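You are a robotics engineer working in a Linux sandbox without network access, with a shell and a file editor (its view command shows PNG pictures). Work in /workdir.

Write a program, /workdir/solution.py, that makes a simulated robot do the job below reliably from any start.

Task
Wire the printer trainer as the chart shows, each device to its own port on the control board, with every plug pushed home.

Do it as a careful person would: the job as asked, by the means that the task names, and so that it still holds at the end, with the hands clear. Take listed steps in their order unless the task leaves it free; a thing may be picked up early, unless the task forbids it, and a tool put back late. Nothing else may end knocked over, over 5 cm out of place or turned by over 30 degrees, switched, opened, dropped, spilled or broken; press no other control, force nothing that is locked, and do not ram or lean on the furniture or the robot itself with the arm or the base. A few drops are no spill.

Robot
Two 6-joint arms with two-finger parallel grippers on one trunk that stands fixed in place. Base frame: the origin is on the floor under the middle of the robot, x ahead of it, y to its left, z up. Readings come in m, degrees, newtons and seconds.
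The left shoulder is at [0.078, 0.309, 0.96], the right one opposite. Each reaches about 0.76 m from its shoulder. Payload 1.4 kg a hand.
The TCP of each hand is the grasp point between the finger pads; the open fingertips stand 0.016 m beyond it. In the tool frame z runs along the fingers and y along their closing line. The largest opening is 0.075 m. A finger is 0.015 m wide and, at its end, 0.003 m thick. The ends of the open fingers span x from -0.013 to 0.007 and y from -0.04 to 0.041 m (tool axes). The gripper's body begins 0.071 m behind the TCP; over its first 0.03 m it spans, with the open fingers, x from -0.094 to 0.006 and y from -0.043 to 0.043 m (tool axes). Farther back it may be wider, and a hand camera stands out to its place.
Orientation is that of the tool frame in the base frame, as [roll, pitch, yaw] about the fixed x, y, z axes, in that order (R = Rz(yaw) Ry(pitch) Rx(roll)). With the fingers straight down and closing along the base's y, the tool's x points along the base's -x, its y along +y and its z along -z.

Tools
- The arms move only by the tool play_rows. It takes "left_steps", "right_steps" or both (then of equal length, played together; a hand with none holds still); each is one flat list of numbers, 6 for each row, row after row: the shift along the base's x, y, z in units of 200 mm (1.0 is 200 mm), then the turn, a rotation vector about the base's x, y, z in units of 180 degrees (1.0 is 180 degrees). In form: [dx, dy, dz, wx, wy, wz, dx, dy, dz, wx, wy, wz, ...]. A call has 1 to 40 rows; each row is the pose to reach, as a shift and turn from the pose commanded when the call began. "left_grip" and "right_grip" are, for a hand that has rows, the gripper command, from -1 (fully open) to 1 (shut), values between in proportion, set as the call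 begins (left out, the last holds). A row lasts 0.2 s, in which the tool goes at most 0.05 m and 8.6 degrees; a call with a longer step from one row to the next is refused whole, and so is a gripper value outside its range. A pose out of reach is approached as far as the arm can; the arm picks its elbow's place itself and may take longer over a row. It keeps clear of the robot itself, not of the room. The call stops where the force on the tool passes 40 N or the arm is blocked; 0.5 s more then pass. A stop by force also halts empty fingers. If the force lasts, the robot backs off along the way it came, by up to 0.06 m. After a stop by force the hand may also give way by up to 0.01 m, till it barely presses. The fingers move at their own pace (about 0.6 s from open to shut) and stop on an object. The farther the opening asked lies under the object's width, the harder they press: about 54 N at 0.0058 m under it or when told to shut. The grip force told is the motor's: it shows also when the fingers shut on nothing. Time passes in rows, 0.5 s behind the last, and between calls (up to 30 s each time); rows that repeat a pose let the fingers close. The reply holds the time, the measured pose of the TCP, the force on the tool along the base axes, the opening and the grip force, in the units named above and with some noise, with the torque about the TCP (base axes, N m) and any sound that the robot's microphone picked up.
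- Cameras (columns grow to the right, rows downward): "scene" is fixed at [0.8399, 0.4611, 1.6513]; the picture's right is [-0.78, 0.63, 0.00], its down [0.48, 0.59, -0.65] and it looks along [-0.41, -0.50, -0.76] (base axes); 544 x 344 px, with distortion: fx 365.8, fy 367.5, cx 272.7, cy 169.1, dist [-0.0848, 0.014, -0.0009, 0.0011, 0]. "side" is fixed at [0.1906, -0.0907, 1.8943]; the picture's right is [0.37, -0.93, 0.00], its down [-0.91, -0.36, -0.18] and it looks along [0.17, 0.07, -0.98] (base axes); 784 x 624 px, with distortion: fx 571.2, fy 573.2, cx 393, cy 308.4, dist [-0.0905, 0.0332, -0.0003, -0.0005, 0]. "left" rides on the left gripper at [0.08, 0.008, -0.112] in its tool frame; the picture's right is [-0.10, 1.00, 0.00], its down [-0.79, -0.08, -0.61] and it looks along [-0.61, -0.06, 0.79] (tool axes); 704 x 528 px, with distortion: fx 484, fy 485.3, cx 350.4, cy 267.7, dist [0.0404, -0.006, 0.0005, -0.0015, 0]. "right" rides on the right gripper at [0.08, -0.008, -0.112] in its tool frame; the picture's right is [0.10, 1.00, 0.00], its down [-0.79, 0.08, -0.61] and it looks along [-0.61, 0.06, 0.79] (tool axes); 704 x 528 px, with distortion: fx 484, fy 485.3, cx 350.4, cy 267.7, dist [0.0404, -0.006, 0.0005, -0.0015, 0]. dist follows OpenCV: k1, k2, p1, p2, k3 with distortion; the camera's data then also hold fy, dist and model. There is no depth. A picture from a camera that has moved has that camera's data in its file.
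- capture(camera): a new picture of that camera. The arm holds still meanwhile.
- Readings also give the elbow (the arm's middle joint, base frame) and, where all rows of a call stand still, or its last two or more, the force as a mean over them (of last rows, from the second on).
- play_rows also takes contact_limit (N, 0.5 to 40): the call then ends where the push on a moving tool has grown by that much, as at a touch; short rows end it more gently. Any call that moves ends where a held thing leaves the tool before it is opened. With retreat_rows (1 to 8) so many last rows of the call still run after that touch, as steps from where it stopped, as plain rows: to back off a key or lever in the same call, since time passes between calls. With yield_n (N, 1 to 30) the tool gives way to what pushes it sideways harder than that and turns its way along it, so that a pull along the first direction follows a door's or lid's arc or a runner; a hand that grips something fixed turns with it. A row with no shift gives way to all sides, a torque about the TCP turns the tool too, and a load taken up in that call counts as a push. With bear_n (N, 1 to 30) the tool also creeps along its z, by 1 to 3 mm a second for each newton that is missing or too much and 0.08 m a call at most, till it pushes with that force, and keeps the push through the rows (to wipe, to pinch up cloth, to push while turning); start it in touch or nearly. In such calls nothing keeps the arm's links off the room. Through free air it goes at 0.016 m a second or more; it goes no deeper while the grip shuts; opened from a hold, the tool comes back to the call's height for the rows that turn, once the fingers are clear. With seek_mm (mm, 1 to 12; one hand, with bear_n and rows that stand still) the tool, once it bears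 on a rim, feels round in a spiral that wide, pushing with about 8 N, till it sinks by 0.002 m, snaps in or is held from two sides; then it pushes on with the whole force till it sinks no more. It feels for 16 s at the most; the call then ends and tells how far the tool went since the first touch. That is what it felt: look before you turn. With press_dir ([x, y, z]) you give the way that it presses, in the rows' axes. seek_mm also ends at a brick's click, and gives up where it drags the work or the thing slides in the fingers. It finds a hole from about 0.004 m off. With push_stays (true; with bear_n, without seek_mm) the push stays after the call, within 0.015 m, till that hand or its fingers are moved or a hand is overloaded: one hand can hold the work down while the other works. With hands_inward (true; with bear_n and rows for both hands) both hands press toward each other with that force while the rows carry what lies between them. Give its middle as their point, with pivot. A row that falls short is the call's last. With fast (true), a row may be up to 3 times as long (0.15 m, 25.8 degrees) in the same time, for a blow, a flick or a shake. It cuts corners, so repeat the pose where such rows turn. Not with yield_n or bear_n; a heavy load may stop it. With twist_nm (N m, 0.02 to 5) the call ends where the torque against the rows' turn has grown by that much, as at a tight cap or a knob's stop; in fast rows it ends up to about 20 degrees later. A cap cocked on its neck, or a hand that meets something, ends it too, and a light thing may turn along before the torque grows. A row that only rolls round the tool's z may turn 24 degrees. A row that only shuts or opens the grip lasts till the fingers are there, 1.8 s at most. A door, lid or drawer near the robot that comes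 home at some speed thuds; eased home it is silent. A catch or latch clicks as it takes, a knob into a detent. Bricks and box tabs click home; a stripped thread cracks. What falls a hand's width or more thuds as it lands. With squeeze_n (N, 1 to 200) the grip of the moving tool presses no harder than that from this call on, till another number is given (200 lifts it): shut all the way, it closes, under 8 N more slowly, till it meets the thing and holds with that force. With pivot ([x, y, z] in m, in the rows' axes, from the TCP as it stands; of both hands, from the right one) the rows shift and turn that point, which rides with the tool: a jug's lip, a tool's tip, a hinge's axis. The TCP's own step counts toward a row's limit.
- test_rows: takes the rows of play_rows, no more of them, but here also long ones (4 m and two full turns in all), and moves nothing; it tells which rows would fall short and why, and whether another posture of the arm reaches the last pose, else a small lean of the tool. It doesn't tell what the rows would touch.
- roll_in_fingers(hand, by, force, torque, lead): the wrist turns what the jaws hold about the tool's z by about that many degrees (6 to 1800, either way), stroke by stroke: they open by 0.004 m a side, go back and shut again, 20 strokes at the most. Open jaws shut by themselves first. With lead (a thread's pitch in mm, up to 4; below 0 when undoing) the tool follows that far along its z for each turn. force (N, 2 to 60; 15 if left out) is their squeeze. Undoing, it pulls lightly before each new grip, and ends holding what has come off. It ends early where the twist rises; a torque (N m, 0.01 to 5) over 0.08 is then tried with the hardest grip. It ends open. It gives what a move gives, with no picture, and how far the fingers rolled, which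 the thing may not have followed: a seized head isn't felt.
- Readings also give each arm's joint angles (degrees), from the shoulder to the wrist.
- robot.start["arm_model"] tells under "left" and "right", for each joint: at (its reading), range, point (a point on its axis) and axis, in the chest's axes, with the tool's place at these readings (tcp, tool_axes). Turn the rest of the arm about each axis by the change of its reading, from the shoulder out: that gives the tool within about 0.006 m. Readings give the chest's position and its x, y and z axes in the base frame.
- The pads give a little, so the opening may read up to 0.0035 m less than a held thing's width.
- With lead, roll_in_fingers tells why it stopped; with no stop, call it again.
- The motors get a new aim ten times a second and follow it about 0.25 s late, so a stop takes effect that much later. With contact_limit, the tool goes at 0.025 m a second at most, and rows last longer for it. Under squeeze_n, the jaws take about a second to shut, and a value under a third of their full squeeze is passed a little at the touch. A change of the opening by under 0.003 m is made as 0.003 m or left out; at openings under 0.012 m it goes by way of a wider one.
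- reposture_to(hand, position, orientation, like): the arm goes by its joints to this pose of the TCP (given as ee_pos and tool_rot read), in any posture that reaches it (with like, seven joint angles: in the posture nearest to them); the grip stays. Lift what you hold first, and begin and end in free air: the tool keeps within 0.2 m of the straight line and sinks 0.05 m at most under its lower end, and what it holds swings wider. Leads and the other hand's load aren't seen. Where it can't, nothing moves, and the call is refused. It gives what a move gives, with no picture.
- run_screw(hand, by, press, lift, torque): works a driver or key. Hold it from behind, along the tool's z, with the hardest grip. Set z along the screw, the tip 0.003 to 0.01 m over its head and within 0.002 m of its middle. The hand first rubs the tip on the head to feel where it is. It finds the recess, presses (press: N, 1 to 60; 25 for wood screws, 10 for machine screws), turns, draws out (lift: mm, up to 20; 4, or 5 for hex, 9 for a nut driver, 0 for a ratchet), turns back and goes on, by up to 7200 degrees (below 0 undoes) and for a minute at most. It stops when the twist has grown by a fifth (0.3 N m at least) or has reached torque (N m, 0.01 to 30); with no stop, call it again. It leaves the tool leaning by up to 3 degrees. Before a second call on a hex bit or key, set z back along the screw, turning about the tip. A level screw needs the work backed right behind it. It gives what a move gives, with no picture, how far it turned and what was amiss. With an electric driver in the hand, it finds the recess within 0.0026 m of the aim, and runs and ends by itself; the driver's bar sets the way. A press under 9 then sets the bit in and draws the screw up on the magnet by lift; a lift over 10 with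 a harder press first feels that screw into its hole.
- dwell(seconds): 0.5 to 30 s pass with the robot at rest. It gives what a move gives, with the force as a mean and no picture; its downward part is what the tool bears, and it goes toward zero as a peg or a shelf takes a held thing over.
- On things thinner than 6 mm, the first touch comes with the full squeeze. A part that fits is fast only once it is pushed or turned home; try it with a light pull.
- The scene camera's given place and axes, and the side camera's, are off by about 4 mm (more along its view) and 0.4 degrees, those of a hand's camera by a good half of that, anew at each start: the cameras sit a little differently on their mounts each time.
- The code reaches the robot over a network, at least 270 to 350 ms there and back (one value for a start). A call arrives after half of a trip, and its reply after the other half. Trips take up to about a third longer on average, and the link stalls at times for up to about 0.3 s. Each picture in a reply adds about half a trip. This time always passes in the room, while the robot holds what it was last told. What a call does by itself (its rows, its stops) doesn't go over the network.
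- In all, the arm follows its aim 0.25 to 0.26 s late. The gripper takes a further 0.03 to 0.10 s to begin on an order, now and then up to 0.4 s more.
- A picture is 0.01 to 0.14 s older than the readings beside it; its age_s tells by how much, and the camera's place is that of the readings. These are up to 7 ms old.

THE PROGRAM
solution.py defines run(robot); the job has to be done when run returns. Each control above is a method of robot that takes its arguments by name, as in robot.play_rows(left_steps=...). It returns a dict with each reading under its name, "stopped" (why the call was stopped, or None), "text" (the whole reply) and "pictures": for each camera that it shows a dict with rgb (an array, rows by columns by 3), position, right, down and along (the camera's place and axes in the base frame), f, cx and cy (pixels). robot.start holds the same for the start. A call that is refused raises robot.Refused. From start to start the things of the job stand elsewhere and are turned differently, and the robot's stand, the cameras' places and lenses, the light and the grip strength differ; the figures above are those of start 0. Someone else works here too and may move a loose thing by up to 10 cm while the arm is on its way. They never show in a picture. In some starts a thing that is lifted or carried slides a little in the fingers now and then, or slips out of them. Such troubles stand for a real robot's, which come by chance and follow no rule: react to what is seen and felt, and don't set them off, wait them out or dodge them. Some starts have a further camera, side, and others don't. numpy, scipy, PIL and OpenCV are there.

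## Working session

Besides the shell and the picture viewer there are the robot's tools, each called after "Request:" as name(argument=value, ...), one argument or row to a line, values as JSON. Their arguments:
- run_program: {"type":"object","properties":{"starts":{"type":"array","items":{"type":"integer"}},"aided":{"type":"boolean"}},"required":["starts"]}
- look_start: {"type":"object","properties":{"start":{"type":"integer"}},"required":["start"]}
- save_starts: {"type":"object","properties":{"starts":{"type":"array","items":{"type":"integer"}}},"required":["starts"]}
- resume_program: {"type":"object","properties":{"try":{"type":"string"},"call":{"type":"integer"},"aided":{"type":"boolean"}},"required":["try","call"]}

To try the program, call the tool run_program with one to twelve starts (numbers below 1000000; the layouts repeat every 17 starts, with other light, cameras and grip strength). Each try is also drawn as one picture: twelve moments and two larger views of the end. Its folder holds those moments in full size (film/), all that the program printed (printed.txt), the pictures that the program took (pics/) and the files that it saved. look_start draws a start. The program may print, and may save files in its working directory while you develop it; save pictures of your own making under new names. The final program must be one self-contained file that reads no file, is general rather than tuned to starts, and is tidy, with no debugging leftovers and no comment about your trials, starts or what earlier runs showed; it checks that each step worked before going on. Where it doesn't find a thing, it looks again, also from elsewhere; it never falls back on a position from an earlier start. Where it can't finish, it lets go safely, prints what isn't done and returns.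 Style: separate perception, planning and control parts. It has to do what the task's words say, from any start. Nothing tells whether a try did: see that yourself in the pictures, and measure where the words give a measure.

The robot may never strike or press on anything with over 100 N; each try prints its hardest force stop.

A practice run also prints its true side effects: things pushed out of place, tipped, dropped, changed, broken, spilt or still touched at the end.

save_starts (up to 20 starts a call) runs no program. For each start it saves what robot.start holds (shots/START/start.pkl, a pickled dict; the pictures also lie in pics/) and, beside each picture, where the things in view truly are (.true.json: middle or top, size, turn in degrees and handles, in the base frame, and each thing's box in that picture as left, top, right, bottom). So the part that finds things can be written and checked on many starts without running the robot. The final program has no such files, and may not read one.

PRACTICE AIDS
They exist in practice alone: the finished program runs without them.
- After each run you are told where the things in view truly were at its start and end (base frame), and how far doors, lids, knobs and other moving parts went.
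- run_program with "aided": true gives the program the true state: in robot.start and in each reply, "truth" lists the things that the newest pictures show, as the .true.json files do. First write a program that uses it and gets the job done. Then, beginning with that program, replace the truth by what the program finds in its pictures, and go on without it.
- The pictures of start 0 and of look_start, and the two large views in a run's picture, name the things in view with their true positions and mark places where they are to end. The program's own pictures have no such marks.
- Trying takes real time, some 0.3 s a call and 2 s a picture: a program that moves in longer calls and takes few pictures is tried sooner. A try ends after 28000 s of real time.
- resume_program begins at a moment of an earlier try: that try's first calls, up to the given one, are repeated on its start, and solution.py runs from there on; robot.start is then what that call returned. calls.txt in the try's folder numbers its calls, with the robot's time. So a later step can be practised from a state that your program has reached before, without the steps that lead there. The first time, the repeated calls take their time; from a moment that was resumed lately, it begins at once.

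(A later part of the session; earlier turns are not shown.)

```bash
cd /workdir; cat src/e_planning.py
```

```text
# ====================================================================================== PLANNING
# ---------------------------------------------------------------------------------------- free room

PARTITION = -0.56  # the hands keep left of this y
HAND_BULK = np.r_[grid(np.linspace(-94, 6, 6), np.linspace(-43, 43, 5), [-71]), grid([-94, 6], [-43, 0, 43], [-101]),
                  grid([64, 96], [-22, 0, 22], [-96, -128]), grid([-100, -44, 12], [-55, 0, 55], [-140, -210])] * MM
FINGERTIPS, FINGER_SHANKS = np.array([16, 9, 2]) * MM, np.array([-6, -14, -26, -40, -55]) * MM
LOOKING_GAP = 13 * MM  # hides little of a picture and cannot pinch a cable


def finger_points(gap, heights, count):
    """Points on both faces of both fingers, at these values of the tool's z."""
    thick, back = (np.interp(-heights, -FINGER[:, 0], FINGER[:, k]) for k in (1, 2))
    return np.concatenate([np.c_[FINGER_EDGE + part * (back - FINGER_EDGE), side * (gap / 2 + face * thick), heights]
                           for part, side, face in grid(np.linspace(0, 1, count), [-1, 1], [0, 1])])


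class Room:
    """Where one arm can go."""

    def __init__(self, calibration, relief):
        self.calibration, self.relief = calibration, relief

    def clearance(self, tools, gap):
        """How far the hand could sink from these poses."""
        bulk = carry(tools, HAND_BULK)
        heights = [self.relief.clearance(carry(tools, finger_points(gap, FINGERTIPS, 4)), 2 * MM).min(-1),
                   self.relief.clearance(carry(tools, finger_points(gap, FINGER_SHANKS, 6)), 4 * MM).min(-1) - 2 * MM,
                   self.relief.clearance(bulk, 12 * MM).min(-1) - 10 * MM]
        return np.where(bulk[..., 1].min(-1) > PARTITION, np.min(heights, 0), -1)

    def arm_clear(self, q):
        joints = carry(inv(self.calibration.place()), self.calibration.kinematics.skeleton(q)[..., 1:, :])
        return ((joints[..., 1] > PARTITION + 0.04) & (self.relief.clearance(joints, 0.05) > 0.05)).all(-1)

    def strain(self, tools):
        """Cost of tool poses: it grows toward the joints' limits, and is infinite out of reach."""
        q = self.calibration.posture(tools)
        reached, q = ~np.isnan(q[..., 0]), np.nan_to_num(q)
        low, high = self.calibration.kinematics.limits
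        spare = np.minimum(np.minimum(q - low, high - q).min(-1), (q[..., 2] - 20 * DEG) / 2)
        return np.where(reached & self.arm_clear(q), 1.5 * ramp(spare, 16 * DEG, 3 * DEG) ** 2, np.inf)

    def hidden(self, tools, points):
        """Whether something stands between the hand's camera and each point."""
        ways = unit((tools @ self.calibration.mount())[:, :3, 3] - points)
        line = points[:, None] + ways[:, None] * np.arange(24, 80, 5)[:, None] * MM
        return self.relief.clearance(line, 4 * MM).min(1) < 0


# ---------------------------------------------------------------------------------------- paths

def bent(kinematics, q, places):
    """Postures near q with the pinch at these places; the tool tilts only where a joint has no more travel."""
    low, high = kinematics.limits + [[2 * DEG], [-2 * DEG]]
    low[2] = 20 * DEG
    goal, weights = pose(places, kinematics.forward(q)[:, :3, :3]), np.repeat([1, 0.04], 3)
    for _ in range(12):
        miss = offset(goal, kinematics.forward(q) @ pose(PINCH)) * weights
        slope, free = kinematics.jacobian(q, PINCH) * weights[:, None], np.ones(q.shape, bool)
        for _ in range(2):
            moving = np.swapaxes(slope, 1, 2) * free[..., None]
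            step = np.linalg.solve(moving @ np.swapaxes(moving, 1, 2) + 1e-5 * np.eye(6), moving @ miss[..., None])[..., 0]
            free &= ~((q <= low) & (step < 0) | (q >= high) & (step > 0))
        q = np.clip(q + step / np.maximum(abs(step).max(1, keepdims=True) / 0.25, 1), low, high)
    return q


def plan_path(room, start, goal, height, gap):
    """Postures that lead straight up to a height, across, and straight down to the goal."""
    kinematics, trainer = room.calibration.kinematics, room.calibration.place()
    ends = (kinematics.forward(np.array([start, goal])) @ pose(PINCH))[:, :3, 3]
    middle = carry(inv(trainer), ends).mean(0)
    options = []
    for extra, detour in ((0, 0), (0, 0.08), (0.04, 0.04), (0.04, 0.16), (0.1, 0.1), (0.1, 0.24)):
        tops = np.maximum(ends, [-9, -9, TABLE_HEIGHT + height + extra])
        places, progress = [], []
        for end, top, part in zip(ends, tops, (0, 1)):
            count = int(np.ceil((top - end)[2] / 0.022))
            places.append(np.linspace(end, top, count + 1)[1:])
            progress.append(np.full(count, part))
        count = 1 + int(max(norm(tops[1] - tops[0]) / 0.036, abs(goal - start).max() / 0.11))
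        parts = np.arange(1, count + 1) / count
        aside = trainer[:3, :3] @ unit(([-0.3, 0, 0] - middle) * [1, 1, 0]) * detour
        across = tops[0] + np.outer(parts, tops[1] - tops[0]) + np.outer(np.sin(parts * np.pi), aside)
        places = np.r_[places[0], across, places[1][-2::-1]]
        progress = np.r_[progress[0], parts, progress[1][1:]]
        path = bent(kinematics, start + np.outer(progress, goal - start), places)
        crossing = path[(progress > 0) & (progress < 1)]
        free = (room.clearance(room.calibration.tool(crossing), gap) * room.arm_clear(crossing)).min() if count > 1 else 1
        options.append((free, path))
        if free > 0.03:
            break
    free, path = max(options, key=lambda option: option[0])
    if free <= 0:
        raise Setback('there is no clear way for the hand')
    return np.r_[path[abs(path - goal).max(1) > 0.3 * DEG], [goal]]


# ---------------------------------------------------------------------------------------- views

VIEWPOINTS = grid(np.arange(-0.2, 0.21, 0.05), np.arange(-0.45, 0.46, 0.05), [0.14, 0.19],
                  np.arange(-120, 121, 30) * DEG, np.array([-35, -12, 8, 28]) * DEG)


def plan_view(room, blank, spots, earlier, posture, facing=UP):
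    """The posture whose picture tells most of the spots that the earlier ones have not; also its worth.

    blank is a view of this arm's camera, with the fingers masked; the spots are best seen from where they are facing.
    """
    tools = pose(VIEWPOINTS[:, :3], hand_turn(*VIEWPOINTS[:, 3:].T))
    tools = tools[norm(VIEWPOINTS[:, :2] - np.median(spots[:, :2], 0), axis=1) < 0.4]
    tools = tools[room.strain(tools) < 1]
    tools = tools[room.clearance(tools, LOOKING_GAP) > 0.045]
    if not len(tools):
        return None, 0.0
    cameras = tools @ room.calibration.mount()
    middle = cv2.erode(blank.clear.astype(np.uint8), np.ones((41, 41), np.uint8)).astype(np.float32)
    toward = cameras[:, None, :3, 3] - spots
    ways = unit(toward)
    worth = sample(middle, blank.pixels(carry(inv(cameras), spots))) * (0.25 / norm(toward, axis=-1)) ** 1.3
    worth *= ramp(ways @ facing, 0.2, 0.8)
    for reach in (15 * MM, 35 * MM):
        worth *= np.where(room.relief.clearance(spots + reach * ways) > 0, 1, 0.3)
    for sight in earlier:
        angle = np.arccos(np.clip((ways * unit(sight.eye - spots)).sum(-1), -1, 1))
        worth *= np.where(sight.shows(spots), 0.8 * ramp(angle, 3 * DEG, 45 * DEG), 1)
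    landmarks = np.array([socket.mouth for pair in make_connections() for socket in pair] + list(corners(*PLATE)[1::2]))
    shown = sample(middle, blank.pixels(carry(inv(cameras), landmarks))).sum(1)
    postures = room.calibration.posture(tools)
    worth = worth.mean(1) * (0.6 + 0.4 * ramp(shown, 0, 4)) * np.exp(-0.08 * abs(postures - posture).max(1))
    return postures[worth.argmax()], worth.max()


def draw_spots(places, weights, count=100):
    """Places drawn evenly by their weights."""
    total = np.cumsum(weights)
    return places[np.searchsorted(total, (np.arange(count) + 0.5) / count * total[-1])]


# ---------------------------------------------------------------------------------------- seats

SEATING_ANGLES, STEEPEST_SEATING = np.array([14, 22, 30]) * DEG, 35 * DEG


def pinched(colour, angle, sideways):
    """A hold as it is aimed for."""
    return Hold(colour, PINCH + 4.5 * MM * about(1, angle)[:, 2], angle, sideways)


class Entry:
    """How a held plug goes into its seat corner first, which finds the hole from millimetres away."""

    def __init__(self, hold, seat):
        upright = shifted(seat @ inv(hold.frame()), NOSE_LENGTH * UP)
        ahead = unit(upright[:3, 0] * [1, 1, 0]) * (-1 if hold.angle > 5 * DEG else 1)
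        aside = np.cross(UP, ahead)
        ways = np.array([ahead, aside * np.sign(aside @ [-1, -0.1, 0])])
        halves = abs(ways @ seat[:3, :3]) @ nose_box(hold.colour)[1]
        corner = pose(seat[:3, 3] + halves @ ways)
        tilts = np.outer(np.linspace(1, 0, 7), np.arcsin(0.9 * MM / halves) @ np.cross(UP, ways))
        self.tools = corner @ pose(turn=rotation(tilts)) @ inv(corner) @ upright  # as it is stood up on the corner
        self.corner = (inv(upright) @ corner)[:3, 3]  # in the tool frame
        self.way = ways.sum(0)  # from the hole's middle to that corner
        self.landing = shifted(self.tools[0], -np.minimum(halves + 0.3 * MM, 4.5 * MM) @ ways)


def plan_seat(room, hold, sockets, start, shunned=()):
    """The best way to push a held plug into one of the sockets: (cost, socket, the plug's pose there)."""
    options = list(itertools.product(sockets, (np.pi / 2, -np.pi / 2)))
    seats = np.array([seated(*option) for option in options])
    tools = seats @ inv(hold.frame())
    landings = np.array([Entry(hold, seat).landing for seat in seats])
    costs = room.strain(tools) + room.strain(shifted(landings, 0.025 * UP)) + 12 * norm(seats[:, :3, 3] - start, axis=1)
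    costs += np.where(np.minimum(*room.clearance(np.array([tools, landings]), hold.width())) > 0, 0, np.inf)
    costs += 0.8 * room.hidden(landings, seats[:, :3, 3])
    costs += [0.7 * sum(np.allclose(seat, other) for other in shunned) for seat in seats]
    return costs.min(), options[costs.argmin()][0], seats[costs.argmin()]


def plan_tipping(room, hold, sockets, start):
    """To which angle a held plug had best be tipped: (cost of seating it then, socket, angle)."""
    plans = [plan_seat(room, hold.turned(angle), sockets, start) for angle in SEATING_ANGLES]
    costs = np.array([plan[0] for plan in plans]) + [0.3, 0, 0.5]
    best = costs.argmin()
    return costs[best] + np.minimum(costs - min(costs[best], 99), 1.5).mean(), plans[best][1], SEATING_ANGLES[best]


# ---------------------------------------------------------------------------------------- pivots

TETHER = 0.235  # how far a plug may be taken from the socket that holds its lead's other end


def plug_outline(colour):
    """Points along the long edges of a plug's nose and the front of its body."""
    return np.concatenate([grid(*box.T[:2], heights * MM) for box, heights in
                           ((nose_box(colour), np.arange(0, 9)), (body_box(colour), np.arange(-10, 1)))])


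@dataclass
class Wall:
    """A spot on an upright edge of the plate or the board; fields may hold many."""
    foot: np.ndarray
    normal: np.ndarray
    height: np.ndarray
    heading: np.ndarray  # of the hand that pushes a plug against it

    def __getitem__(self, index):
        return Wall(self.foot[index], self.normal[index], self.height[index], self.heading[index])

    def gap(self, colour, frames):
        """How far plugs are from this wall; below zero they would be in it."""
        points = carry(frames, plug_outline(colour)) - self.foot
        return np.maximum(points @ self.normal, points[..., 2] - self.height).min(-1)

    def cornered(self, hold, angle, lean):
        """Tool poses with the held plug, swivelled to an angle, touching both this wall and the floor."""
        turn = hand_turn(self.heading, lean)
        frame = pose(turn=turn) @ hold.frame(np.multiply.outer(angle - hold.angle, [0, 0, 0, 1]))
        points = carry(frame, plug_outline(hold.colour))
        place = -carry(frame, [[0, 0, NOSE_LENGTH]])[..., 0, :] * [1, 1, 0] - points[..., 2].min(-1)[..., None] * UP
        points = points + place[..., None, :]
        depth = np.where(points[..., 2] < self.height[..., None], (points * self.normal[..., None, :]).sum(-1), 9).min(-1)
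        way = level(self.heading)
        return pose(self.foot + place - way * (depth / (way * self.normal).sum(-1))[..., None], turn)


def tipping_stages(hold, angle):
    """The plug's angle and the hand's lean (rows) as a plug is first stood up and the hand then raised over it."""
    last = 24 * DEG - angle
    first = min(-np.clip(hold.angle - 42 * DEG, 0, 35 * DEG), last)
    return np.array([[hold.angle, first], [min(28 * DEG - first, hold.angle), first], [angle, last]])


def make_walls():
    rows = []
    for box in (PLATE, BOARD):
        (near, right, floor), (far, left, top) = box
        xs, ys = np.arange(near + 15 * MM, far - 14 * MM, 15 * MM), np.arange(right + 15 * MM, left - 14 * MM, 15 * MM)
        rows += [grid(x, y, [floor], [way], [top - floor], np.arange(-30, 31, 15) * DEG)
                 for x, y, way in ((xs, [left], np.pi / 2), (xs, [right], -np.pi / 2), ([far], ys, 0))]
    rows = np.vstack(rows)
    return Wall(rows[:, :3], level(rows[:, 3]), rows[:, 4], rows[:, 3] + rows[:, 5])


WALLS = make_walls()


def plan_pivot(room, hold, angle, start, socket, anchor, crowding, bias):
    """The best spot for tipping a held plug to an angle on its way to a socket: (cost, wall)."""
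    ways = level(WALLS.heading)
    first, _, last = (WALLS.cornered(hold, *stage) for stage in tipping_stages(hold, angle))
    first, last = shifted(first, ways * 6 * MM + 2 * MM * UP), shifted(last, ways * -3 * MM + 1 * MM * UP)
    costs = room.strain(first) + room.strain(last) + bias(first) + 12 * (1 - (ways * WALLS.normal).sum(1))
    costs += 8 * norm(WALLS.foot - start, axis=1) + 2 * norm(WALLS.foot - socket.mouth, axis=1) + 0.5 * (WALLS.foot[:, 2] > 0)
    if anchor is not None:
        span = norm((WALLS.foot + ways * 25 * MM - anchor.mouth)[:, :2], axis=1)
        costs += np.where(span < TETHER + 0.02, 2 * ramp(span, TETHER - 0.04, TETHER + 0.02), np.inf)
    usable = np.flatnonzero(np.isfinite(costs))
    walls = WALLS[usable]
    run_up = walls.foot[:, None] + (grid(np.arange(8, 40, 6), [-8, 0, 8], [3]) * MM) @ np.swapaxes(about(2, walls.heading), 1, 2)
    tail = carry(first[usable] @ hold.frame(), corners(*body_box(hold.colour)))
    free = np.min([room.clearance(first[usable], hold.width()), room.clearance(last[usable], hold.width()),
                   room.relief.clearance(run_up[:, 3:9]).min(1), room.relief.clearance(tail, 2 * MM).min(1) + 10 * MM], 0)
    costs[usable] += np.where(free > 1 * MM, ramp(free, 3 * MM, 1 * MM) + 3 * crowding(run_up).mean(1), np.inf)
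    return costs.min(), WALLS[costs.argmin()]


# ---------------------------------------------------------------------------------------- grasps

RELAYING_COST = 6.0  # of having to lay a plug down elsewhere and take it anew


@dataclass
class Grasp:
    tool: np.ndarray
    hold: Hold
    opening: float
    cost: float
    by_cable: bool


class Outlook:
    """What it will cost one arm to get a plug into one of the sockets, by how it has taken hold of it."""
    ANGLES = np.array([-10, 4, 13, 22, 32]) * DEG

    def __init__(self, room, plug, sockets, anchor):
        start = plug.middle()
        self.relaying = RELAYING_COST + 12 * min(norm(socket.mouth - start) for socket in sockets)
        self.direct, self.pivoted = {}, {}
        for sideways in (False, True):
            seats = [plan_seat(room, pinched(plug.colour, angle, sideways), sockets, start) for angle in self.ANGLES]
            self.direct[sideways] = np.array([seat[0] for seat in seats]) + [1.5, 0.8, 0.5, 0.5, 1.0]
            hold = pinched(plug.colour, 75 * DEG, sideways)
            cost, socket, angle = plan_tipping(room, hold, sockets, start)
            more, _ = plan_pivot(room, hold, angle, start, socket, anchor, lambda points: 0 * points[..., 0], lambda tools: 0)
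            self.pivoted[sideways] = cost + 0.3 + 0.7 * more

    def cost(self, angle, sideways):
        nearest = abs(angle[:, None] - self.ANGLES).argmin(1)
        direct = np.where(sideways, self.direct[True][nearest], self.direct[False][nearest])
        pivoted = np.where(sideways, self.pivoted[True], self.pivoted[False]) + 1.5 * ramp(angle, 75 * DEG, 100 * DEG)
        costs = np.select([angle < -12 * DEG, angle < 33 * DEG, angle < 100 * DEG], [np.inf, direct, pivoted], np.inf)
        return np.minimum(costs, self.relaying + ramp(abs(abs(angle) - 75 * DEG), 15 * DEG, 75 * DEG))


def hand_turns(frame):
    """Ways of holding the hand over a long thing with this pose; also their leans and rolls."""
    flat = frame[:3, 2] if abs(frame[2, 2]) < 0.85 else frame[:3, 0]
    lattice = grid(bearing(flat) + np.arange(0, 360, 12) * DEG, np.arange(-35, 36, 10) * DEG, np.arange(-30, 31, 15) * DEG)
    return hand_turn(*lattice.T), lattice[:, 1], lattice[:, 2]


def brushing(tools, gap, course):
    """How much the hand, coming down to these poses, would push a plug's cable, above all near the plug."""
    points = (course[:, None] - np.arange(0, 0.05, 0.008)[:, None] * UP).reshape(-1, 3)
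    x, y, z = np.moveaxis(carry(inv(tools), points), -1, 0)
    thick, back = (np.interp(-z, -FINGER[:, 0], FINGER[:, k]) for k in (1, 2))
    across = abs(y) - gap / 2
    inside = ((z < FINGER[0, 0]) & (x < FINGER_EDGE) & (x > back) & (across < thick + CABLE_RADIUS)
              & ((across > -CABLE_RADIUS) | (z < FINGER[-1, 0])))
    return inside.reshape(len(tools), len(course), -1).mean(2) @ np.exp(-np.arange(len(course)) * Trail.STEP / 0.1)


def plan_grasp(room, plug, course, outlook, crowding, bias, cable=None):
    """The best grasp of a plug by its body, or by the stretch of its cable with the given pose; else None.

    bias(tools) adds costs of the caller's own.
    """
    frame = plug.frame if cable is None else cable
    turns, leans, rolls = hand_turns(frame)
    axes = np.swapaxes(turns, 1, 2) @ frame[:3, :3]
    skew, faces = np.arcsin(np.minimum(abs(axes[:, 1, 2]), 1)), abs(axes[:, 1, :2])
    twist = np.arctan2(faces.min(1), faces.max(1)) * (cable is None)
    angle, sideways = np.arctan2(axes[:, 0, 2], axes[:, 2, 2]), faces[:, 0] > faces[:, 1]
    if cable is None:
        middle, width, depth = plug.middle(), plug_width(plug.colour), 7.5 * MM
        tools = pose(middle, turns) @ pose(-PINCH - 4.5 * MM * about(1, angle)[..., 2])
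        costs = outlook.cost(angle, sideways)
    else:
        width, depth = 2 * CABLE_RADIUS, 9 * MM
        tools = pose(cable[:3, 3], turns) @ pose([2 * MM, 0, -6 * MM])
        costs = outlook.relaying + 1.5 + 30 * norm(cable[:3, 3] - plug.middle()) + ramp(abs(abs(angle) - 80 * DEG), 0, 60 * DEG)
    costs = costs + (skew / (20 * DEG)) ** 2 + (twist / (32 * DEG)) ** 2 + abs(rolls) + 0.3 * abs(leans - 15 * DEG)
    usable = np.flatnonzero((skew < 27 * DEG) & (twist < 40 * DEG))
    costs[usable] += room.strain(tools[usable])
    usable = usable[np.isfinite(costs[usable])]
    grasps = []
    for opening, extra in ((width + 15 * MM, 0), (width + 8 * MM, 0.6)) if len(usable) else ():
        lift = np.maximum(1 * MM - np.minimum(*(room.clearance(tools[usable], gap) for gap in (opening, width + 3 * MM))), 0)
        lifted = shifted(tools[usable], lift[:, None] * UP)
        swept = np.concatenate([finger_points(gap, FINGERTIPS, 3) for gap in (opening, width + 6 * MM)])
        total = (costs[usable] + extra + np.where(lift < depth, 1.5 * ramp(lift, depth - 4 * MM, depth), np.inf)
                 + room.strain(shifted(lifted, [0, 0, 0.035])) + 4 * crowding(carry(lifted, swept)).mean(1) + bias(lifted)
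                 + 0.4 * brushing(lifted, opening, course))
        best, index = total.argmin(), usable[total.argmin()]
        hold = Hold(plug.colour, carry(inv(lifted[best]), [plug.middle()])[0] * [1, 0, 1], angle[index], bool(sideways[index]))
        grasps.append(Grasp(lifted[best], hold, opening, total[best], cable is not None))
    return min((grasp for grasp in grasps if np.isfinite(grasp.cost)), key=lambda grasp: grasp.cost, default=None)


def cable_stretches(course):
    """Poses of stretches of a cable near its plug, with z toward the plug."""
    if len(course) < 18:
        return []
    ways = unit(course[:-2] - course[2:])
    return pose(course[1:-1], plug_turn(bearing(ways), np.arcsin(-ways[:, 2])))[[1, 3, 5, 8, 11, 15]]


# ---------------------------------------------------------------------------------------- places to lay a plug

def plan_rest(room, hold, start, takers, sockets, anchor, crowding, bias):
    """The tool's pose for laying a held plug where one of the takers (rooms) can grasp it well; else None."""
    spots = grid(np.arange(-0.172, 0.17, 0.02), np.arange(-0.38, 0.39, 0.02), [0])
    floors = -room.relief.clearance(spots)
    flat = (-room.relief.clearance(spots, 16 * MM) < floors + 1 * MM) & (floors < BOARD[1, 2] + 1 * MM)
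    spots = spots + (floors + PLUG_THICKNESS / 2 + 1 * MM)[:, None] * UP
    costs = (6 * norm(spots - start, axis=1) + 6 * np.min([norm(spots - socket.mouth, axis=1) for socket in sockets], 0)
             + 4 * crowding(spots[:, None] + grid(*[np.arange(-24, 25, 8)] * 2, [-4]) * MM).mean(1)
             + 2.5 * ramp(spots[:, 0], -0.12, -0.18) + 1.5 * ~within(spots, PLATE, 15 * MM) * within(spots, PLATE))
    if anchor is not None:
        flat &= norm((spots - anchor.mouth)[:, :2], axis=1) < TETHER + 0.03
    index, directions = grid(np.flatnonzero(flat), np.arange(0, 360, 20) * DEG).T
    spots, costs, ways = spots[index.astype(int)], costs[index.astype(int)], level(directions)
    if anchor is None:
        loop = spots[:, None] + grid([-0.1, -0.17], [-0.045, 0.045], [0]) @ np.swapaxes(about(2, directions), 1, 2)
        costs += (3 * ~within(loop, TABLE) + 0.8 * within(loop, PLATE) + 3 * (room.relief.clearance(loop, 0.02) < -0.07)).sum(1)
    else:
        costs += 1 - (ways * unit(spots - anchor.mouth)).sum(1)
    lean = np.clip(np.sign(hold.angle) * np.pi / 2 - hold.angle, -35 * DEG, 25 * DEG)
    tools = pose(spots, hand_turn(directions + np.pi * (hold.angle > 0), lean)) @ pose(-hold.middle)
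    costs += room.strain(tools) + bias(tools)
    usable = np.argsort(costs)[:min(np.isfinite(costs).sum(), 3500)]
    if not len(usable):
        return None
    tools, spots, directions = tools[usable], spots[usable], directions[usable]
    solid = Plug(hold.colour, hold.frame()).solid()
    lift = 1 * MM - np.minimum(room.clearance(tools, 28 * MM), room.relief.clearance(carry(tools, solid)).min(1))
    costs = costs[usable] + 150 * np.maximum(lift, 0)
    grasps = pose(spots + 2 * MM * UP, hand_turn(directions + np.pi + np.array([[-20], [0], [20]]) * DEG, 5 * DEG)) @ pose(-PINCH)
    if takers:
        costs += np.min([2 * np.minimum(taker.strain(grasps) + 9 * (taker.clearance(grasps, 32 * MM) < -2 * MM), 1.5).sum(0)
                         for taker in takers], 0)
    return shifted(tools[costs.argmin()], max(lift[costs.argmin()], 0) * UP)
```

```bash
cd /workdir; cat dev/hook.py dev/dbg.py dev/lg.sh dev/rl.py dev/mk3.sh dev/ed.py
```

```text
import traceback
LOG=[]; ROBOT=[None]; STACK=[]
def P(*a): print('%4d %6.1f'%(ROBOT[0].n,ROBOT[0].t),'  '*len(STACK),*a)
def mm(x): return np.round(np.asarray(x)*1e3,1)
def ang(F):
    z=F[:3,2]; d=np.arctan2(z[1],z[0]); dip=np.arcsin(np.clip(-z[2],-1,1)); M=plug_turn(d,dip).T@F[:3,:3]; return np.round(np.r_[d,dip,(np.arctan2(M[1,0],M[0,0])+np.pi/4)%np.pi-np.pi/4]/DEG)
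def hl(T): return np.round([bearing(np.cross(T[:3,1],UP))/DEG,np.arcsin(np.clip(T[2,0]/np.hypot(T[2,0],T[2,2]),-1,1))/DEG,np.arcsin(T[2,1])/DEG])
def truth_near(job,p):
    T=ROBOT[0].truth
    if not T: return ''
    if CENTRE[0] is None:
        B=job.arms[0].calibration.place(); CENTRE[0]=np.array([round((B[0,3]-.01)/.05)*.05+.01,round((B[1,3]-.01)/.05)*.05+.01,.74])
    c=[(np.array(t['centre'])-CENTRE[0],t) for t in T if 'plug' in t['name']]
    if not c: return ''
    c,t=min(c,key=lambda c:norm(c[0]-p)); return '[err %s yaw %s tilt %s]'%(mm(p-c),t['yaw'],t['tilt']) if norm(p-c)<.025 else '[no truth]'
CENTRE=[None]
def sp(job,p): return '%s %s %s q%.2f/%s %s %s'%(p.colour,mm(p.middle()).round(),ang(p.frame),p.quality,getattr(p,'views',''),truth_near(job,p.middle()),np.round(getattr(p,'why',[]),3) if hasattr(p,'why') else '')
def sh(h): return 'hold %s %.1f%s'%(mm(h.middle),h.angle/DEG,' side'*bool(h.sideways)) if h else 'none'
def wrap(cls,name,before=None,after=None):
    f=getattr(cls,name)
    def g(self,*a,**k):
        if before: P(name,before(self,*a,**k))
        STACK.append(name); t=time.process_time()
        try: r=f(self,*a,**k)
        except Setback as e: STACK.pop(); P('!!',name,e) if not hasattr(e,'told') else None; e.told=1; raise
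        STACK.pop()
        if after:
            o=after(self,r,*a,**k)
            if o is not None: P(name,'->',o)
        return r
    setattr(cls,name,g)
def logged(job,s):
    v=s.view; a=job.arm
    LOG.append(dict(n=ROBOT[0].n,hand=a.hand,pose=v.pose,tool=v.tool,registered=v.registered,gap=a.gap,white=s.white,mount=a.calibration.mount(),filled=[k.filled for k in job.scene.sockets],chart=job.scene.chart,stack=list(STACK),truth=ROBOT[0].truth,
        hold=job.hold and (job.hold.colour,job.hold.middle,job.hold.angle,job.hold.sideways),state=a.calibration.state,trainer=a.calibration.trainer,q=a.q,loose=[(p.colour,p.frame) for p in job.scene.loose],before=[(p.colour,p.frame) for p in job.before]))
    return '%s %s %s %s share %.2f step %s'%(a.hand,mm(v.tool[:3,3]).round(),hl(v.tool),'' if v.registered else 'UNREG',getattr(v,'share',0),mm(norm(v.step[:3])))
wrap(Job,'look',None,logged)
wrap(Job,'round',lambda j,s,a:'======== %s anchor %s'%([k.name for k in s],a and a.name))
wrap(Job,'locate_chart',None,lambda j,r:None if j.scene.chart is None else (mm(j.scene.chart[:3,3]),round(bearing(j.scene.chart[:3,2])/DEG)))
wrap(Job,'check_sockets',lambda j,s:'',lambda j,r,s:' '.join('%s:%s%s'%(k.name,k.quality and round(k.quality,2),'*'*int(k.filled)) for k in j.scene.sockets))
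wrap(Job,'note_plugs',None,lambda j,r,c,*a:''.join('\n'+' '*22+sp(j,p) for p in r) if r else None)
wrap(Job,'mates',None,lambda j,r,a,ps,*x:([np.round(p.why,3).tolist() for p in ps if hasattr(p,'why')],[ps.index(p) for p in r]))
wrap(Job,'choose_grasp',None,lambda j,r,*a:'%s %s cost %.1f %s %s open %.0f %s'%(r[0].hand,mm(r[1].middle()).round(),r[2].cost,hl(r[2].tool),sh(r[2].hold),r[2].opening*1e3,'CABLE'*r[2].by_cable))
wrap(Job,'take',lambda j,*a:'',lambda j,r,*a:'gap %.1f'%(j.arm.gap*1e3))
wrap(Job,"inspect",None,lambda j,r,s,*a,**k:'%s q%.2f tip %s gap %.1f %s'%(sh(j.hold),j.quality,mm(carry(s.view.tool,[j.hold.tip()])[0]),j.arm.gap*1e3,truth_near(j,carry(s.view.tool,[j.hold.middle])[0])))
wrap(Job,'refind',None,lambda j,r,*a:sp(j,r))
wrap(Job,'approach',None,lambda j,r,*a:'%s %s'%(hl(r[1].tool),sh(r[1].hold)))
wrap(Arm,'restate',lambda a:(a.command-a.q)/DEG,lambda a,r:((a.command-a.q)/DEG,a.adrift))
wrap(Job,'pivot',lambda j,*a:'')
wrap(Job,'push_home',None,lambda j,r,s:'SNAP' if r else 'MISS')
wrap(Job,'enter',None,lambda j,r,s,e:'%s %s %s'%(s.name,r,mm(j.tip_from(s))))
wrap(Job,'lay_down',lambda j,*a:'',lambda j,r,*a:sp(j,j.scene.loose[-1]))
wrap(Job,'park',None,None)
wrap(Arm,'lower',None,lambda a,r,pt,pl,*x:'off %s F %s'%(mm(carry(a.tool(),[pt])[0]-pl),a.force))
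wrap(Arm,'press',None,lambda a,r,q,pt,F:'%d tip %s'%(-F[-1][2],mm(carry(a.tool(),[pt])[0])))
wrap(Arm,'shove',None,lambda a,r,g,p,F:'%.1f off %s %s F %s'%(norm(np.reshape(F,(-1,3))[-1]),mm(offset(a.tool()@pose(SWIVEL),g[-1]@pose(SWIVEL))[:3]),hl(a.tool()),a.force))
wrap(Arm,'jaws',None,lambda a,r,*x:'gap %.1f'%(a.gap*1e3) if x[1:2]==(20,) else None)
wrap(Arm,'travel',None,lambda a,r,*x,**k:'lag %s F %s'%((a.command-a.q)/DEG,a.force) if abs((a.command-a.q)/FRICTION_LAG).max()>2.5 and k.get('hold',2) or norm(a.force)>12 else None)
_read=Arm.read
def read(self,reply):
    if reply.get('heard') and ROBOT[0]: P('HEARD',reply['heard'])
    _read(self,reply)
Arm.read=read
_realign=realign_plug
def realign_plug(p,s):
    r=_realign(p,s); P('realign',mm(r.middle()-p.middle()),'q%.2f'%r.quality) if r.quality<.5 or norm(r.middle()-p.middle())>.002 else None; return r
_run=run
def run(robot):
    sys.stdout=open('out.txt','w',buffering=1); ROBOT[0]=Count(robot); t=time.process_time()
    try: _run(ROBOT[0])
    except Exception: print(traceback.format_exc())
    finally:
        pickle.dump(LOG,open('log.pkl','wb')); P('end, cpu %.0f'%(time.process_time()-t))
import sys,pickle,time
np.set_printoptions(precision=2,suppress=True,linewidth=200)
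class Count:
    def __init__(s,robot,n=0): s._r=robot; s.n=n; s.start=robot.start; s.Refused=robot.Refused; s.t=0; s.truth=None
    def __getattr__(s,k):
        if k.startswith('__'): raise AttributeError(k)
        f=getattr(s._r,k)
        def g(**kw):
            r=f(**kw); s.n+=1; s.t=r.get('time_s',s.t); s.truth=r.get('truth',s.truth); s.last=r
            if r.get('stopped') or any('out of reach' in x for x in r): print('   >>',r.get('stopped'),[v for x,v in r.items() if 'out of reach' in x])
            return r
        return g
def slim(v):
    d={k:x for k,x in v.__dict__.items() if k!='maps'}; d['rgb']=cv2.imencode('.png',v.rgb)[1]; d['clear']=cv2.imencode('.png',v.clear.astype(np.uint8))[1]; return d
def fat(d):
    v=View.__new__(View); v.__dict__.update(d); v.rgb=cv2.imdecode(d['rgb'],1); v.clear=cv2.imdecode(d['clear'],0)>0
    if 'distortion' in d:
        src=cv2.initUndistortRectifyMap(v.lens,v.distortion,None,v.lens,v.rgb.shape[1::-1],cv2.CV_32FC1)
        v.rgb=cv2.remap(v.rgb,*src,cv2.INTER_CUBIC,borderMode=cv2.BORDER_REPLICATE); v.clear=cv2.remap(v.clear.astype(np.uint8),*src,cv2.INTER_NEAREST,borderMode=cv2.BORDER_REPLICATE)>0; del v.distortion
    return v
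#!/bin/sh
# usage: lg.sh run_start from to [v]
f=runs/$(echo $1 | sed 's/_/_start/')/out.txt
python3 - "$f" "${2:-0}" "${3:-99999}" "${4:-}" <<'PY'
import sys,re
f,a,b,v=sys.argv[1],int(sys.argv[2]),int(sys.argv[3]),sys.argv[4]
n=0
for l in open(f):
    l=l.rstrip(); m=re.match(r' *(\d+) +([\d.]+) +(.*)',l)
    if m: n=int(m[1]); t=m[3]
    else: t=l.strip()
    if not a<=n<=b or not t: continue
    if 'v' not in v and (re.match(r'(look|note_plugs|travel|realign|approach|take *$|jaws|lay_down *$|pivot *$|HEARD|check_sockets *$|Trying|restate)',t) or (not m and re.match(r'(black|yellow|red|blue) ',t))): continue
    if 's' in v and re.match(r'(look|note_plugs|travel|realign|approach|take *$|jaws|lay_down *$|pivot *$|HEARD|check_sockets *$|Trying|restate|lower|press|shove|refind|inspect|mates|take)',t): continue
    t=re.sub(r'(\d)\.([ \]])',r'\1\2',t); t=re.sub(r' +',' ',t).replace('[ ','[').replace(' ]',']').replace(' ->','')
    t=re.sub(r"round =+ \[(.{0,30}).*\] anchor",r'== \1 anchor',t); t=re.sub(r' yaw -?[\d.]+ tilt \d+','',t)
    print(n if m else '  ',t[:170])
PY
exec(open('/workdir/dev/load.py').read())
import json,os
from PIL import Image
class RunLog:
    def __init__(s,name):
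        s.dir=glob.glob('/workdir/runs/'+name.replace('_','_start'))[0]; s.L=pickle.load(open(s.dir+'/log.pkl','rb')); s.start=int(name.split('_')[1])
        F=sorted([f for f in glob.glob(s.dir+'/pics/*.png') if f.endswith(('left.png','right.png')) and not os.path.basename(f).startswith('000')],key=lambda f:int(os.path.basename(f).split('_')[0]))
        s.idx={e['n']:i for i,e in enumerate(s.L)}
        caps=[int(l.split()[0]) for l in open(s.dir+'/calls.txt') if 'capture' in l]; s.F=dict(zip(caps[::-1],F[::-1]))
    def entry(s,n): return s.L[s.idx[n]]
    def scene(s,n):
        e=s.entry(n); sc=Scene(); sc.chart=e['chart']; sc.loose=[Plug(*p) for p in e['loose']]
        for k,f in zip(sc.sockets,e['filled']): k.filled=f
        return sc
    def view(s,n):
        e=s.entry(n); f=s.F[n]; d=json.load(open(f[:-3]+'json')); d['rgb']=np.array(Image.open(f).convert('RGB')); v=View(d); v.raw=v.pose
        v.pose,v.tool,v.white,v.registered=e['pose'],e['tool'],e['white'],e['registered']; v.mask_hand(e['mount'],e['gap']); return v
    def sight(s,n): v=s.view(n); return Evidence(v,v.white,s.scene(n))
    def hold(s,n): h=s.entry(n)['hold']; return h and Hold(*h)
    def truth(s,n):
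        B=np.r_[CENTRES[s.start%17],.74]; return [(t['name'],np.array(t['centre'])-B,t['yaw'],t['tilt']) for t in s.entry(n)['truth'] or [] if 'plug' in t['name']]
def picture(R,n,k=1,plugs=()):
    v=R.view(n); im=(255*np.clip(v.rgb/v.white*.8,0,1)**.75).astype(np.uint8)[:440].copy(); draw(v,plugs,im); im=cv2.resize(im,None,fx=k,fy=k,interpolation=cv2.INTER_AREA); cv2.putText(im,'%s:%d'%(R.start,n),(3,14),0,.5,(255,255,0),1); return im
if __name__=='__main__' and sys.argv[0].endswith('rl.py'):
    cols,k=int(sys.argv[1]),float(sys.argv[2]); ims=[]
    for a in sys.argv[3:]:
        if '_' in a: R=RunLog(a)
        else: ims.append(picture(R,int(a),k))
    sheet('/workdir/pics/m1.png',[ims[i:i+cols] for i in range(0,len(ims),cols)])
cd /workdir; cat src/*.py dev/dbg.py dev/hook.py > solution.py; for a in "$@"; do echo "$a" >> solution.py; done; python3 -c "exec(open('solution.py').read())"
def edit(path,*pairs):
    path='/workdir/'+path; s=open(path).read()
    for a,b in zip(pairs[::2],pairs[1::2]):
        if isinstance(a,tuple):
            i=s.index(a[0]); j=s.index(a[1],i+1) if a[1] else len(s); s=s[:i]+b+s[j:]
        else:
            assert s.count(a)==1,(path,s.count(a),a); s=s.replace(a,b)
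    open(path,'w').write(s)
```

```bash
cd /workdir; sh dev/lg.sh 026_4 160 265; echo ------; sh dev/lg.sh 026_8 45 100
```

```text
161 mates ([[-2703.619, 16.182, 0.0], [-3115.162, 16.171, 0.0], [-2348.538, -669.605, 0.061]], [])
163 mates ([[-2672.507, 16.182, 0.0], [-3081.943, 16.171, 0.0], [-2337.692, -669.605, 0.061], [-4489.986, -15286.014, 0.0]], [2])
163 choose_grasp right [-38 -183 21] cost 4.8 [-8 5 0] hold [2.4 0 10] 77.0 open 32
166 refind black [-39 -183 21] [172 8 -10] q0.75/ [err [0.2 0.3 0.1]]
169 refind black [-40 -182 21] [172 8 -10] q0.66/ [err [-0.1 0.3 1.1]]
171 lower off [-0.2 0.1 1.1] F [-1.4 0.2 3.8]
175 inspect hold [4.2 -0.3 11.1] 72.4 q0.54 tip [-61.2 -176.6 48.1] gap 15.8 [err [0.2 -0.1 0.7]]
175 take gap 15.8
178 inspect hold [2.5 -0.8 13.1] 75.7 q0.45 tip [-33.2 -212.6 10.1] gap 15.8 [err [-0.3 -2.4 -0.2]]
181 lower off [-2.7 -3.7 3.5] F [-2.1 -0.3 3.3]
183 shove 1.8 off [0.6 -9.7 7] [-90 -35 0] F [4.1 -4.5 -0.8]
184 shove 2.6 off [0.2 -7.9 5.9] [-90 -35 -0] F [-3.3 -3.9 6.7]
185 shove 3.4 off [0.3 -8.1 5.9] [-90 -35 0] F [-2.8 -4.7 6.4]
186 shove 4.2 off [0.7 -7.9 6.1] [-90 -35 0] F [-3.1 -4.2 6.6]
187 shove 5.0 off [4.4 10.6 -1.9] [-89 -31 0] F [-1 -2.2 5.3]
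188 shove 3.0 off [0.5 21.7 -3.6] [-89 -18 -0] F [-5.2 2.5 1.6]
189 shove 1.0 off [1.4 11.2 -0.9] [-89 -8 0] F [-6.6 3 1.8]
190 shove 0.5 off [1 6.9 0.5] [-90 3 0] F [-6.1 3.2 1]
192 press 3 tip [-29.3 -201.2 -3.7]
196 inspect hold [-3.9 -0.3 14.2] 22.4 q0.26 tip [-27.9 -204.2 19.6] gap 15.8 [err [0.3 11.3 -6]]
201 inspect hold [-4.1 -0.1 13.9] 20.4 q0.37 tip [-50.5 75.6 40.4] gap 15.8 [err [0.9 -10.5 -6.4]]
205 lower off [0.6 -0.4 -0.3] F [-0.5 -0.2 1.4]
206 press 3 tip [-78.9 91.6 25.5]
206 enter port Y False [-16.8 8.8 -8.4]
211 inspect hold [-2.3 -0.3 15.8] 22.5 q0.40 tip [-51.6 71.8 38.3] gap 15.8 [err [1.8 -12.2 -8]]
215 lower off [0.7 1 0.7] F [-1.3 -0.4 1.4]
216 press 3 tip [-75.9 94.5 25.9]
216 enter port Y False [-13.7 11.8 -7.8]
221 inspect hold [-4.2 0 14.6] 22.4 q0.32 tip [-51.9 80.2 44.9] gap 15.8 [err [1.4 -10.5 -7.2]]
225 lower off [-0.4 0.6 -0.2] F [0 -0.5 1.8]
226 press 3 tip [-78.1 92.7 24.3]
226 enter port Y False [-16 10 -9.3]
231 inspect hold [-6.3 -0.2 13.4] 21.4 q0.33 tip [-53.7 80 42.6] gap 15.8 [err [1.6 -8 -6.4]]
235 lower off [-0.9 -1 -0.3] F [-1.8 -1.3 1.6]
236 press 3 tip [-77.9 90.5 25.4]
236 enter port Y False [-15.7 7.8 -8.2]
241 inspect hold [-4.5 -0.2 14.4] 21.0 q0.38 tip [-53.4 76.6 39.4] gap 15.8 [err [1 -10.2 -7.6]]
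243 lower off [0.4 -0.2 -0.8] F [-1.4 -1.5 1.3]
244 press 3 tip [-77.8 92.7 25.2]
244 enter port Y False [-15.6 10 -8.4]
249 inspect hold [-6.7 -0.2 13.4] 21.3 q0.35 tip [-51.8 80.2 43.2] gap 15.8 [err [1.4 -8.4 -5.9]]
251 lower off [-0.7 -1 -1.8] F [-2.6 -0.9 2.2]
252 press 3 tip [-77.2 92.2 24.1]
252 enter port Y False [-15.1 9.5 -9.5]
257 inspect hold [-6.8 -0.3 13.5] 21.1 q0.37 tip [-52 80 42.9] gap 15.8 [err [1.2 -7.8 -6.1]]
261 lower off [-1.1 -0.4 -2.4] F [-0.7 -0.6 0.6]
262 press 3 tip [-80.3 92.1 20.3]
262 enter port Y False [-18.1 9.4 -13.3]
------
46 lower off [0.9 2.3 3.1] F [-3.5 -3.7 4.2]
50 inspect hold [5.9 0.7 14.4] 83.3 q0.73 tip [-57 201.1 27.7] gap 15.8 [err [-2.2 2.1 -1.8]]
50 take gap 15.8
53 inspect hold [7.4 0.4 15.2] 83.9 q0.58 tip [-0.1 204.7 5.1] gap 15.8 [err [-4 3.2 -1.1]]
54 lower off [-1.3 0.3 0.8] F [-2.5 -0.3 2.6]
56 shove 1.8 off [-3.5 3.7 -0.8] [90 -35 0] F [4.2 5.7 -2.8]
57 shove 2.5 off [-3.1 1.2 1] [90 -34 0] F [-3.6 1.4 0.1]
58 shove 2.7 off [-0.3 1.8 1.2] [90 -23 0] F [-4.4 -1.9 1.8]
59 shove 3.1 off [0.4 -4 1.6] [90 -9 -0] F [-4.4 -2.5 2.2]
60 shove 2.3 off [1.4 -2.8 1.2] [90 3 0] F [-5.6 -5.7 1]
62 press 3 tip [0.8 199.7 3]
66 inspect hold [-10.9 0.6 26.1] 4.0 q0.49 tip [1.7 213.1 15.6] gap 16.1 [err [-2.2 6.4 -4.5]]
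70 inspect hold [-10.8 0.7 26.3] 4.2 q0.53 tip [25.9 170 34] gap 16.1 [err [-3.8 8.7 -4]]
72 lower off [1 -0.9 -0.5] F [-2.4 -1.6 1.8]
73 press 3 tip [19.7 163.2 24.2]
74 shove 5.2 off [-14.8 -15.3 -13.6] [90 -2 4] F [-6.6 -5.7 1]
74 enter Z MOTOR False [-14.4 -15.7 -21.8]
79 inspect hold [-11.8 0.7 25.5] 1.5 q0.49 tip [25.5 167.6 32.4] gap 16.1 [err [-3.1 7.5 -3.8]]
83 lower off [1.3 1 3.4] F [-0.9 -0.1 1.4]
84 press 3 tip [18.3 162.9 24.6]
85 shove 5.2 off [-14.8 -13 -13.2] [89 1 4] F [-6.9 -6.5 0.5]
85 enter Z MOTOR False [-15.6 -13.5 -21]
90 inspect hold [-12.4 0.6 25.6] 2.4 q0.43 tip [25.6 170.5 35.4] gap 16.1 [err [-3.1 7.5 -4.5]]
92 lower off [1.3 0.8 1.7] F [-0.3 -0.6 2.3]
93 press 3 tip [19.9 164.6 23.7]
94 shove 5.2 off [-3.1 -4 3.6] [90 -2 1] F [-5.3 -4.1 6]
94 enter Z MOTOR True [-0.6 -1.7 -4.9]
95 press 12 tip [21.2 163.7 23.6]
96 press 28 tip [18.5 162.7 19.4]
97 press 3 tip [21.7 164.1 23.6]
100 press 2 tip [21.8 162.5 23.2]
```

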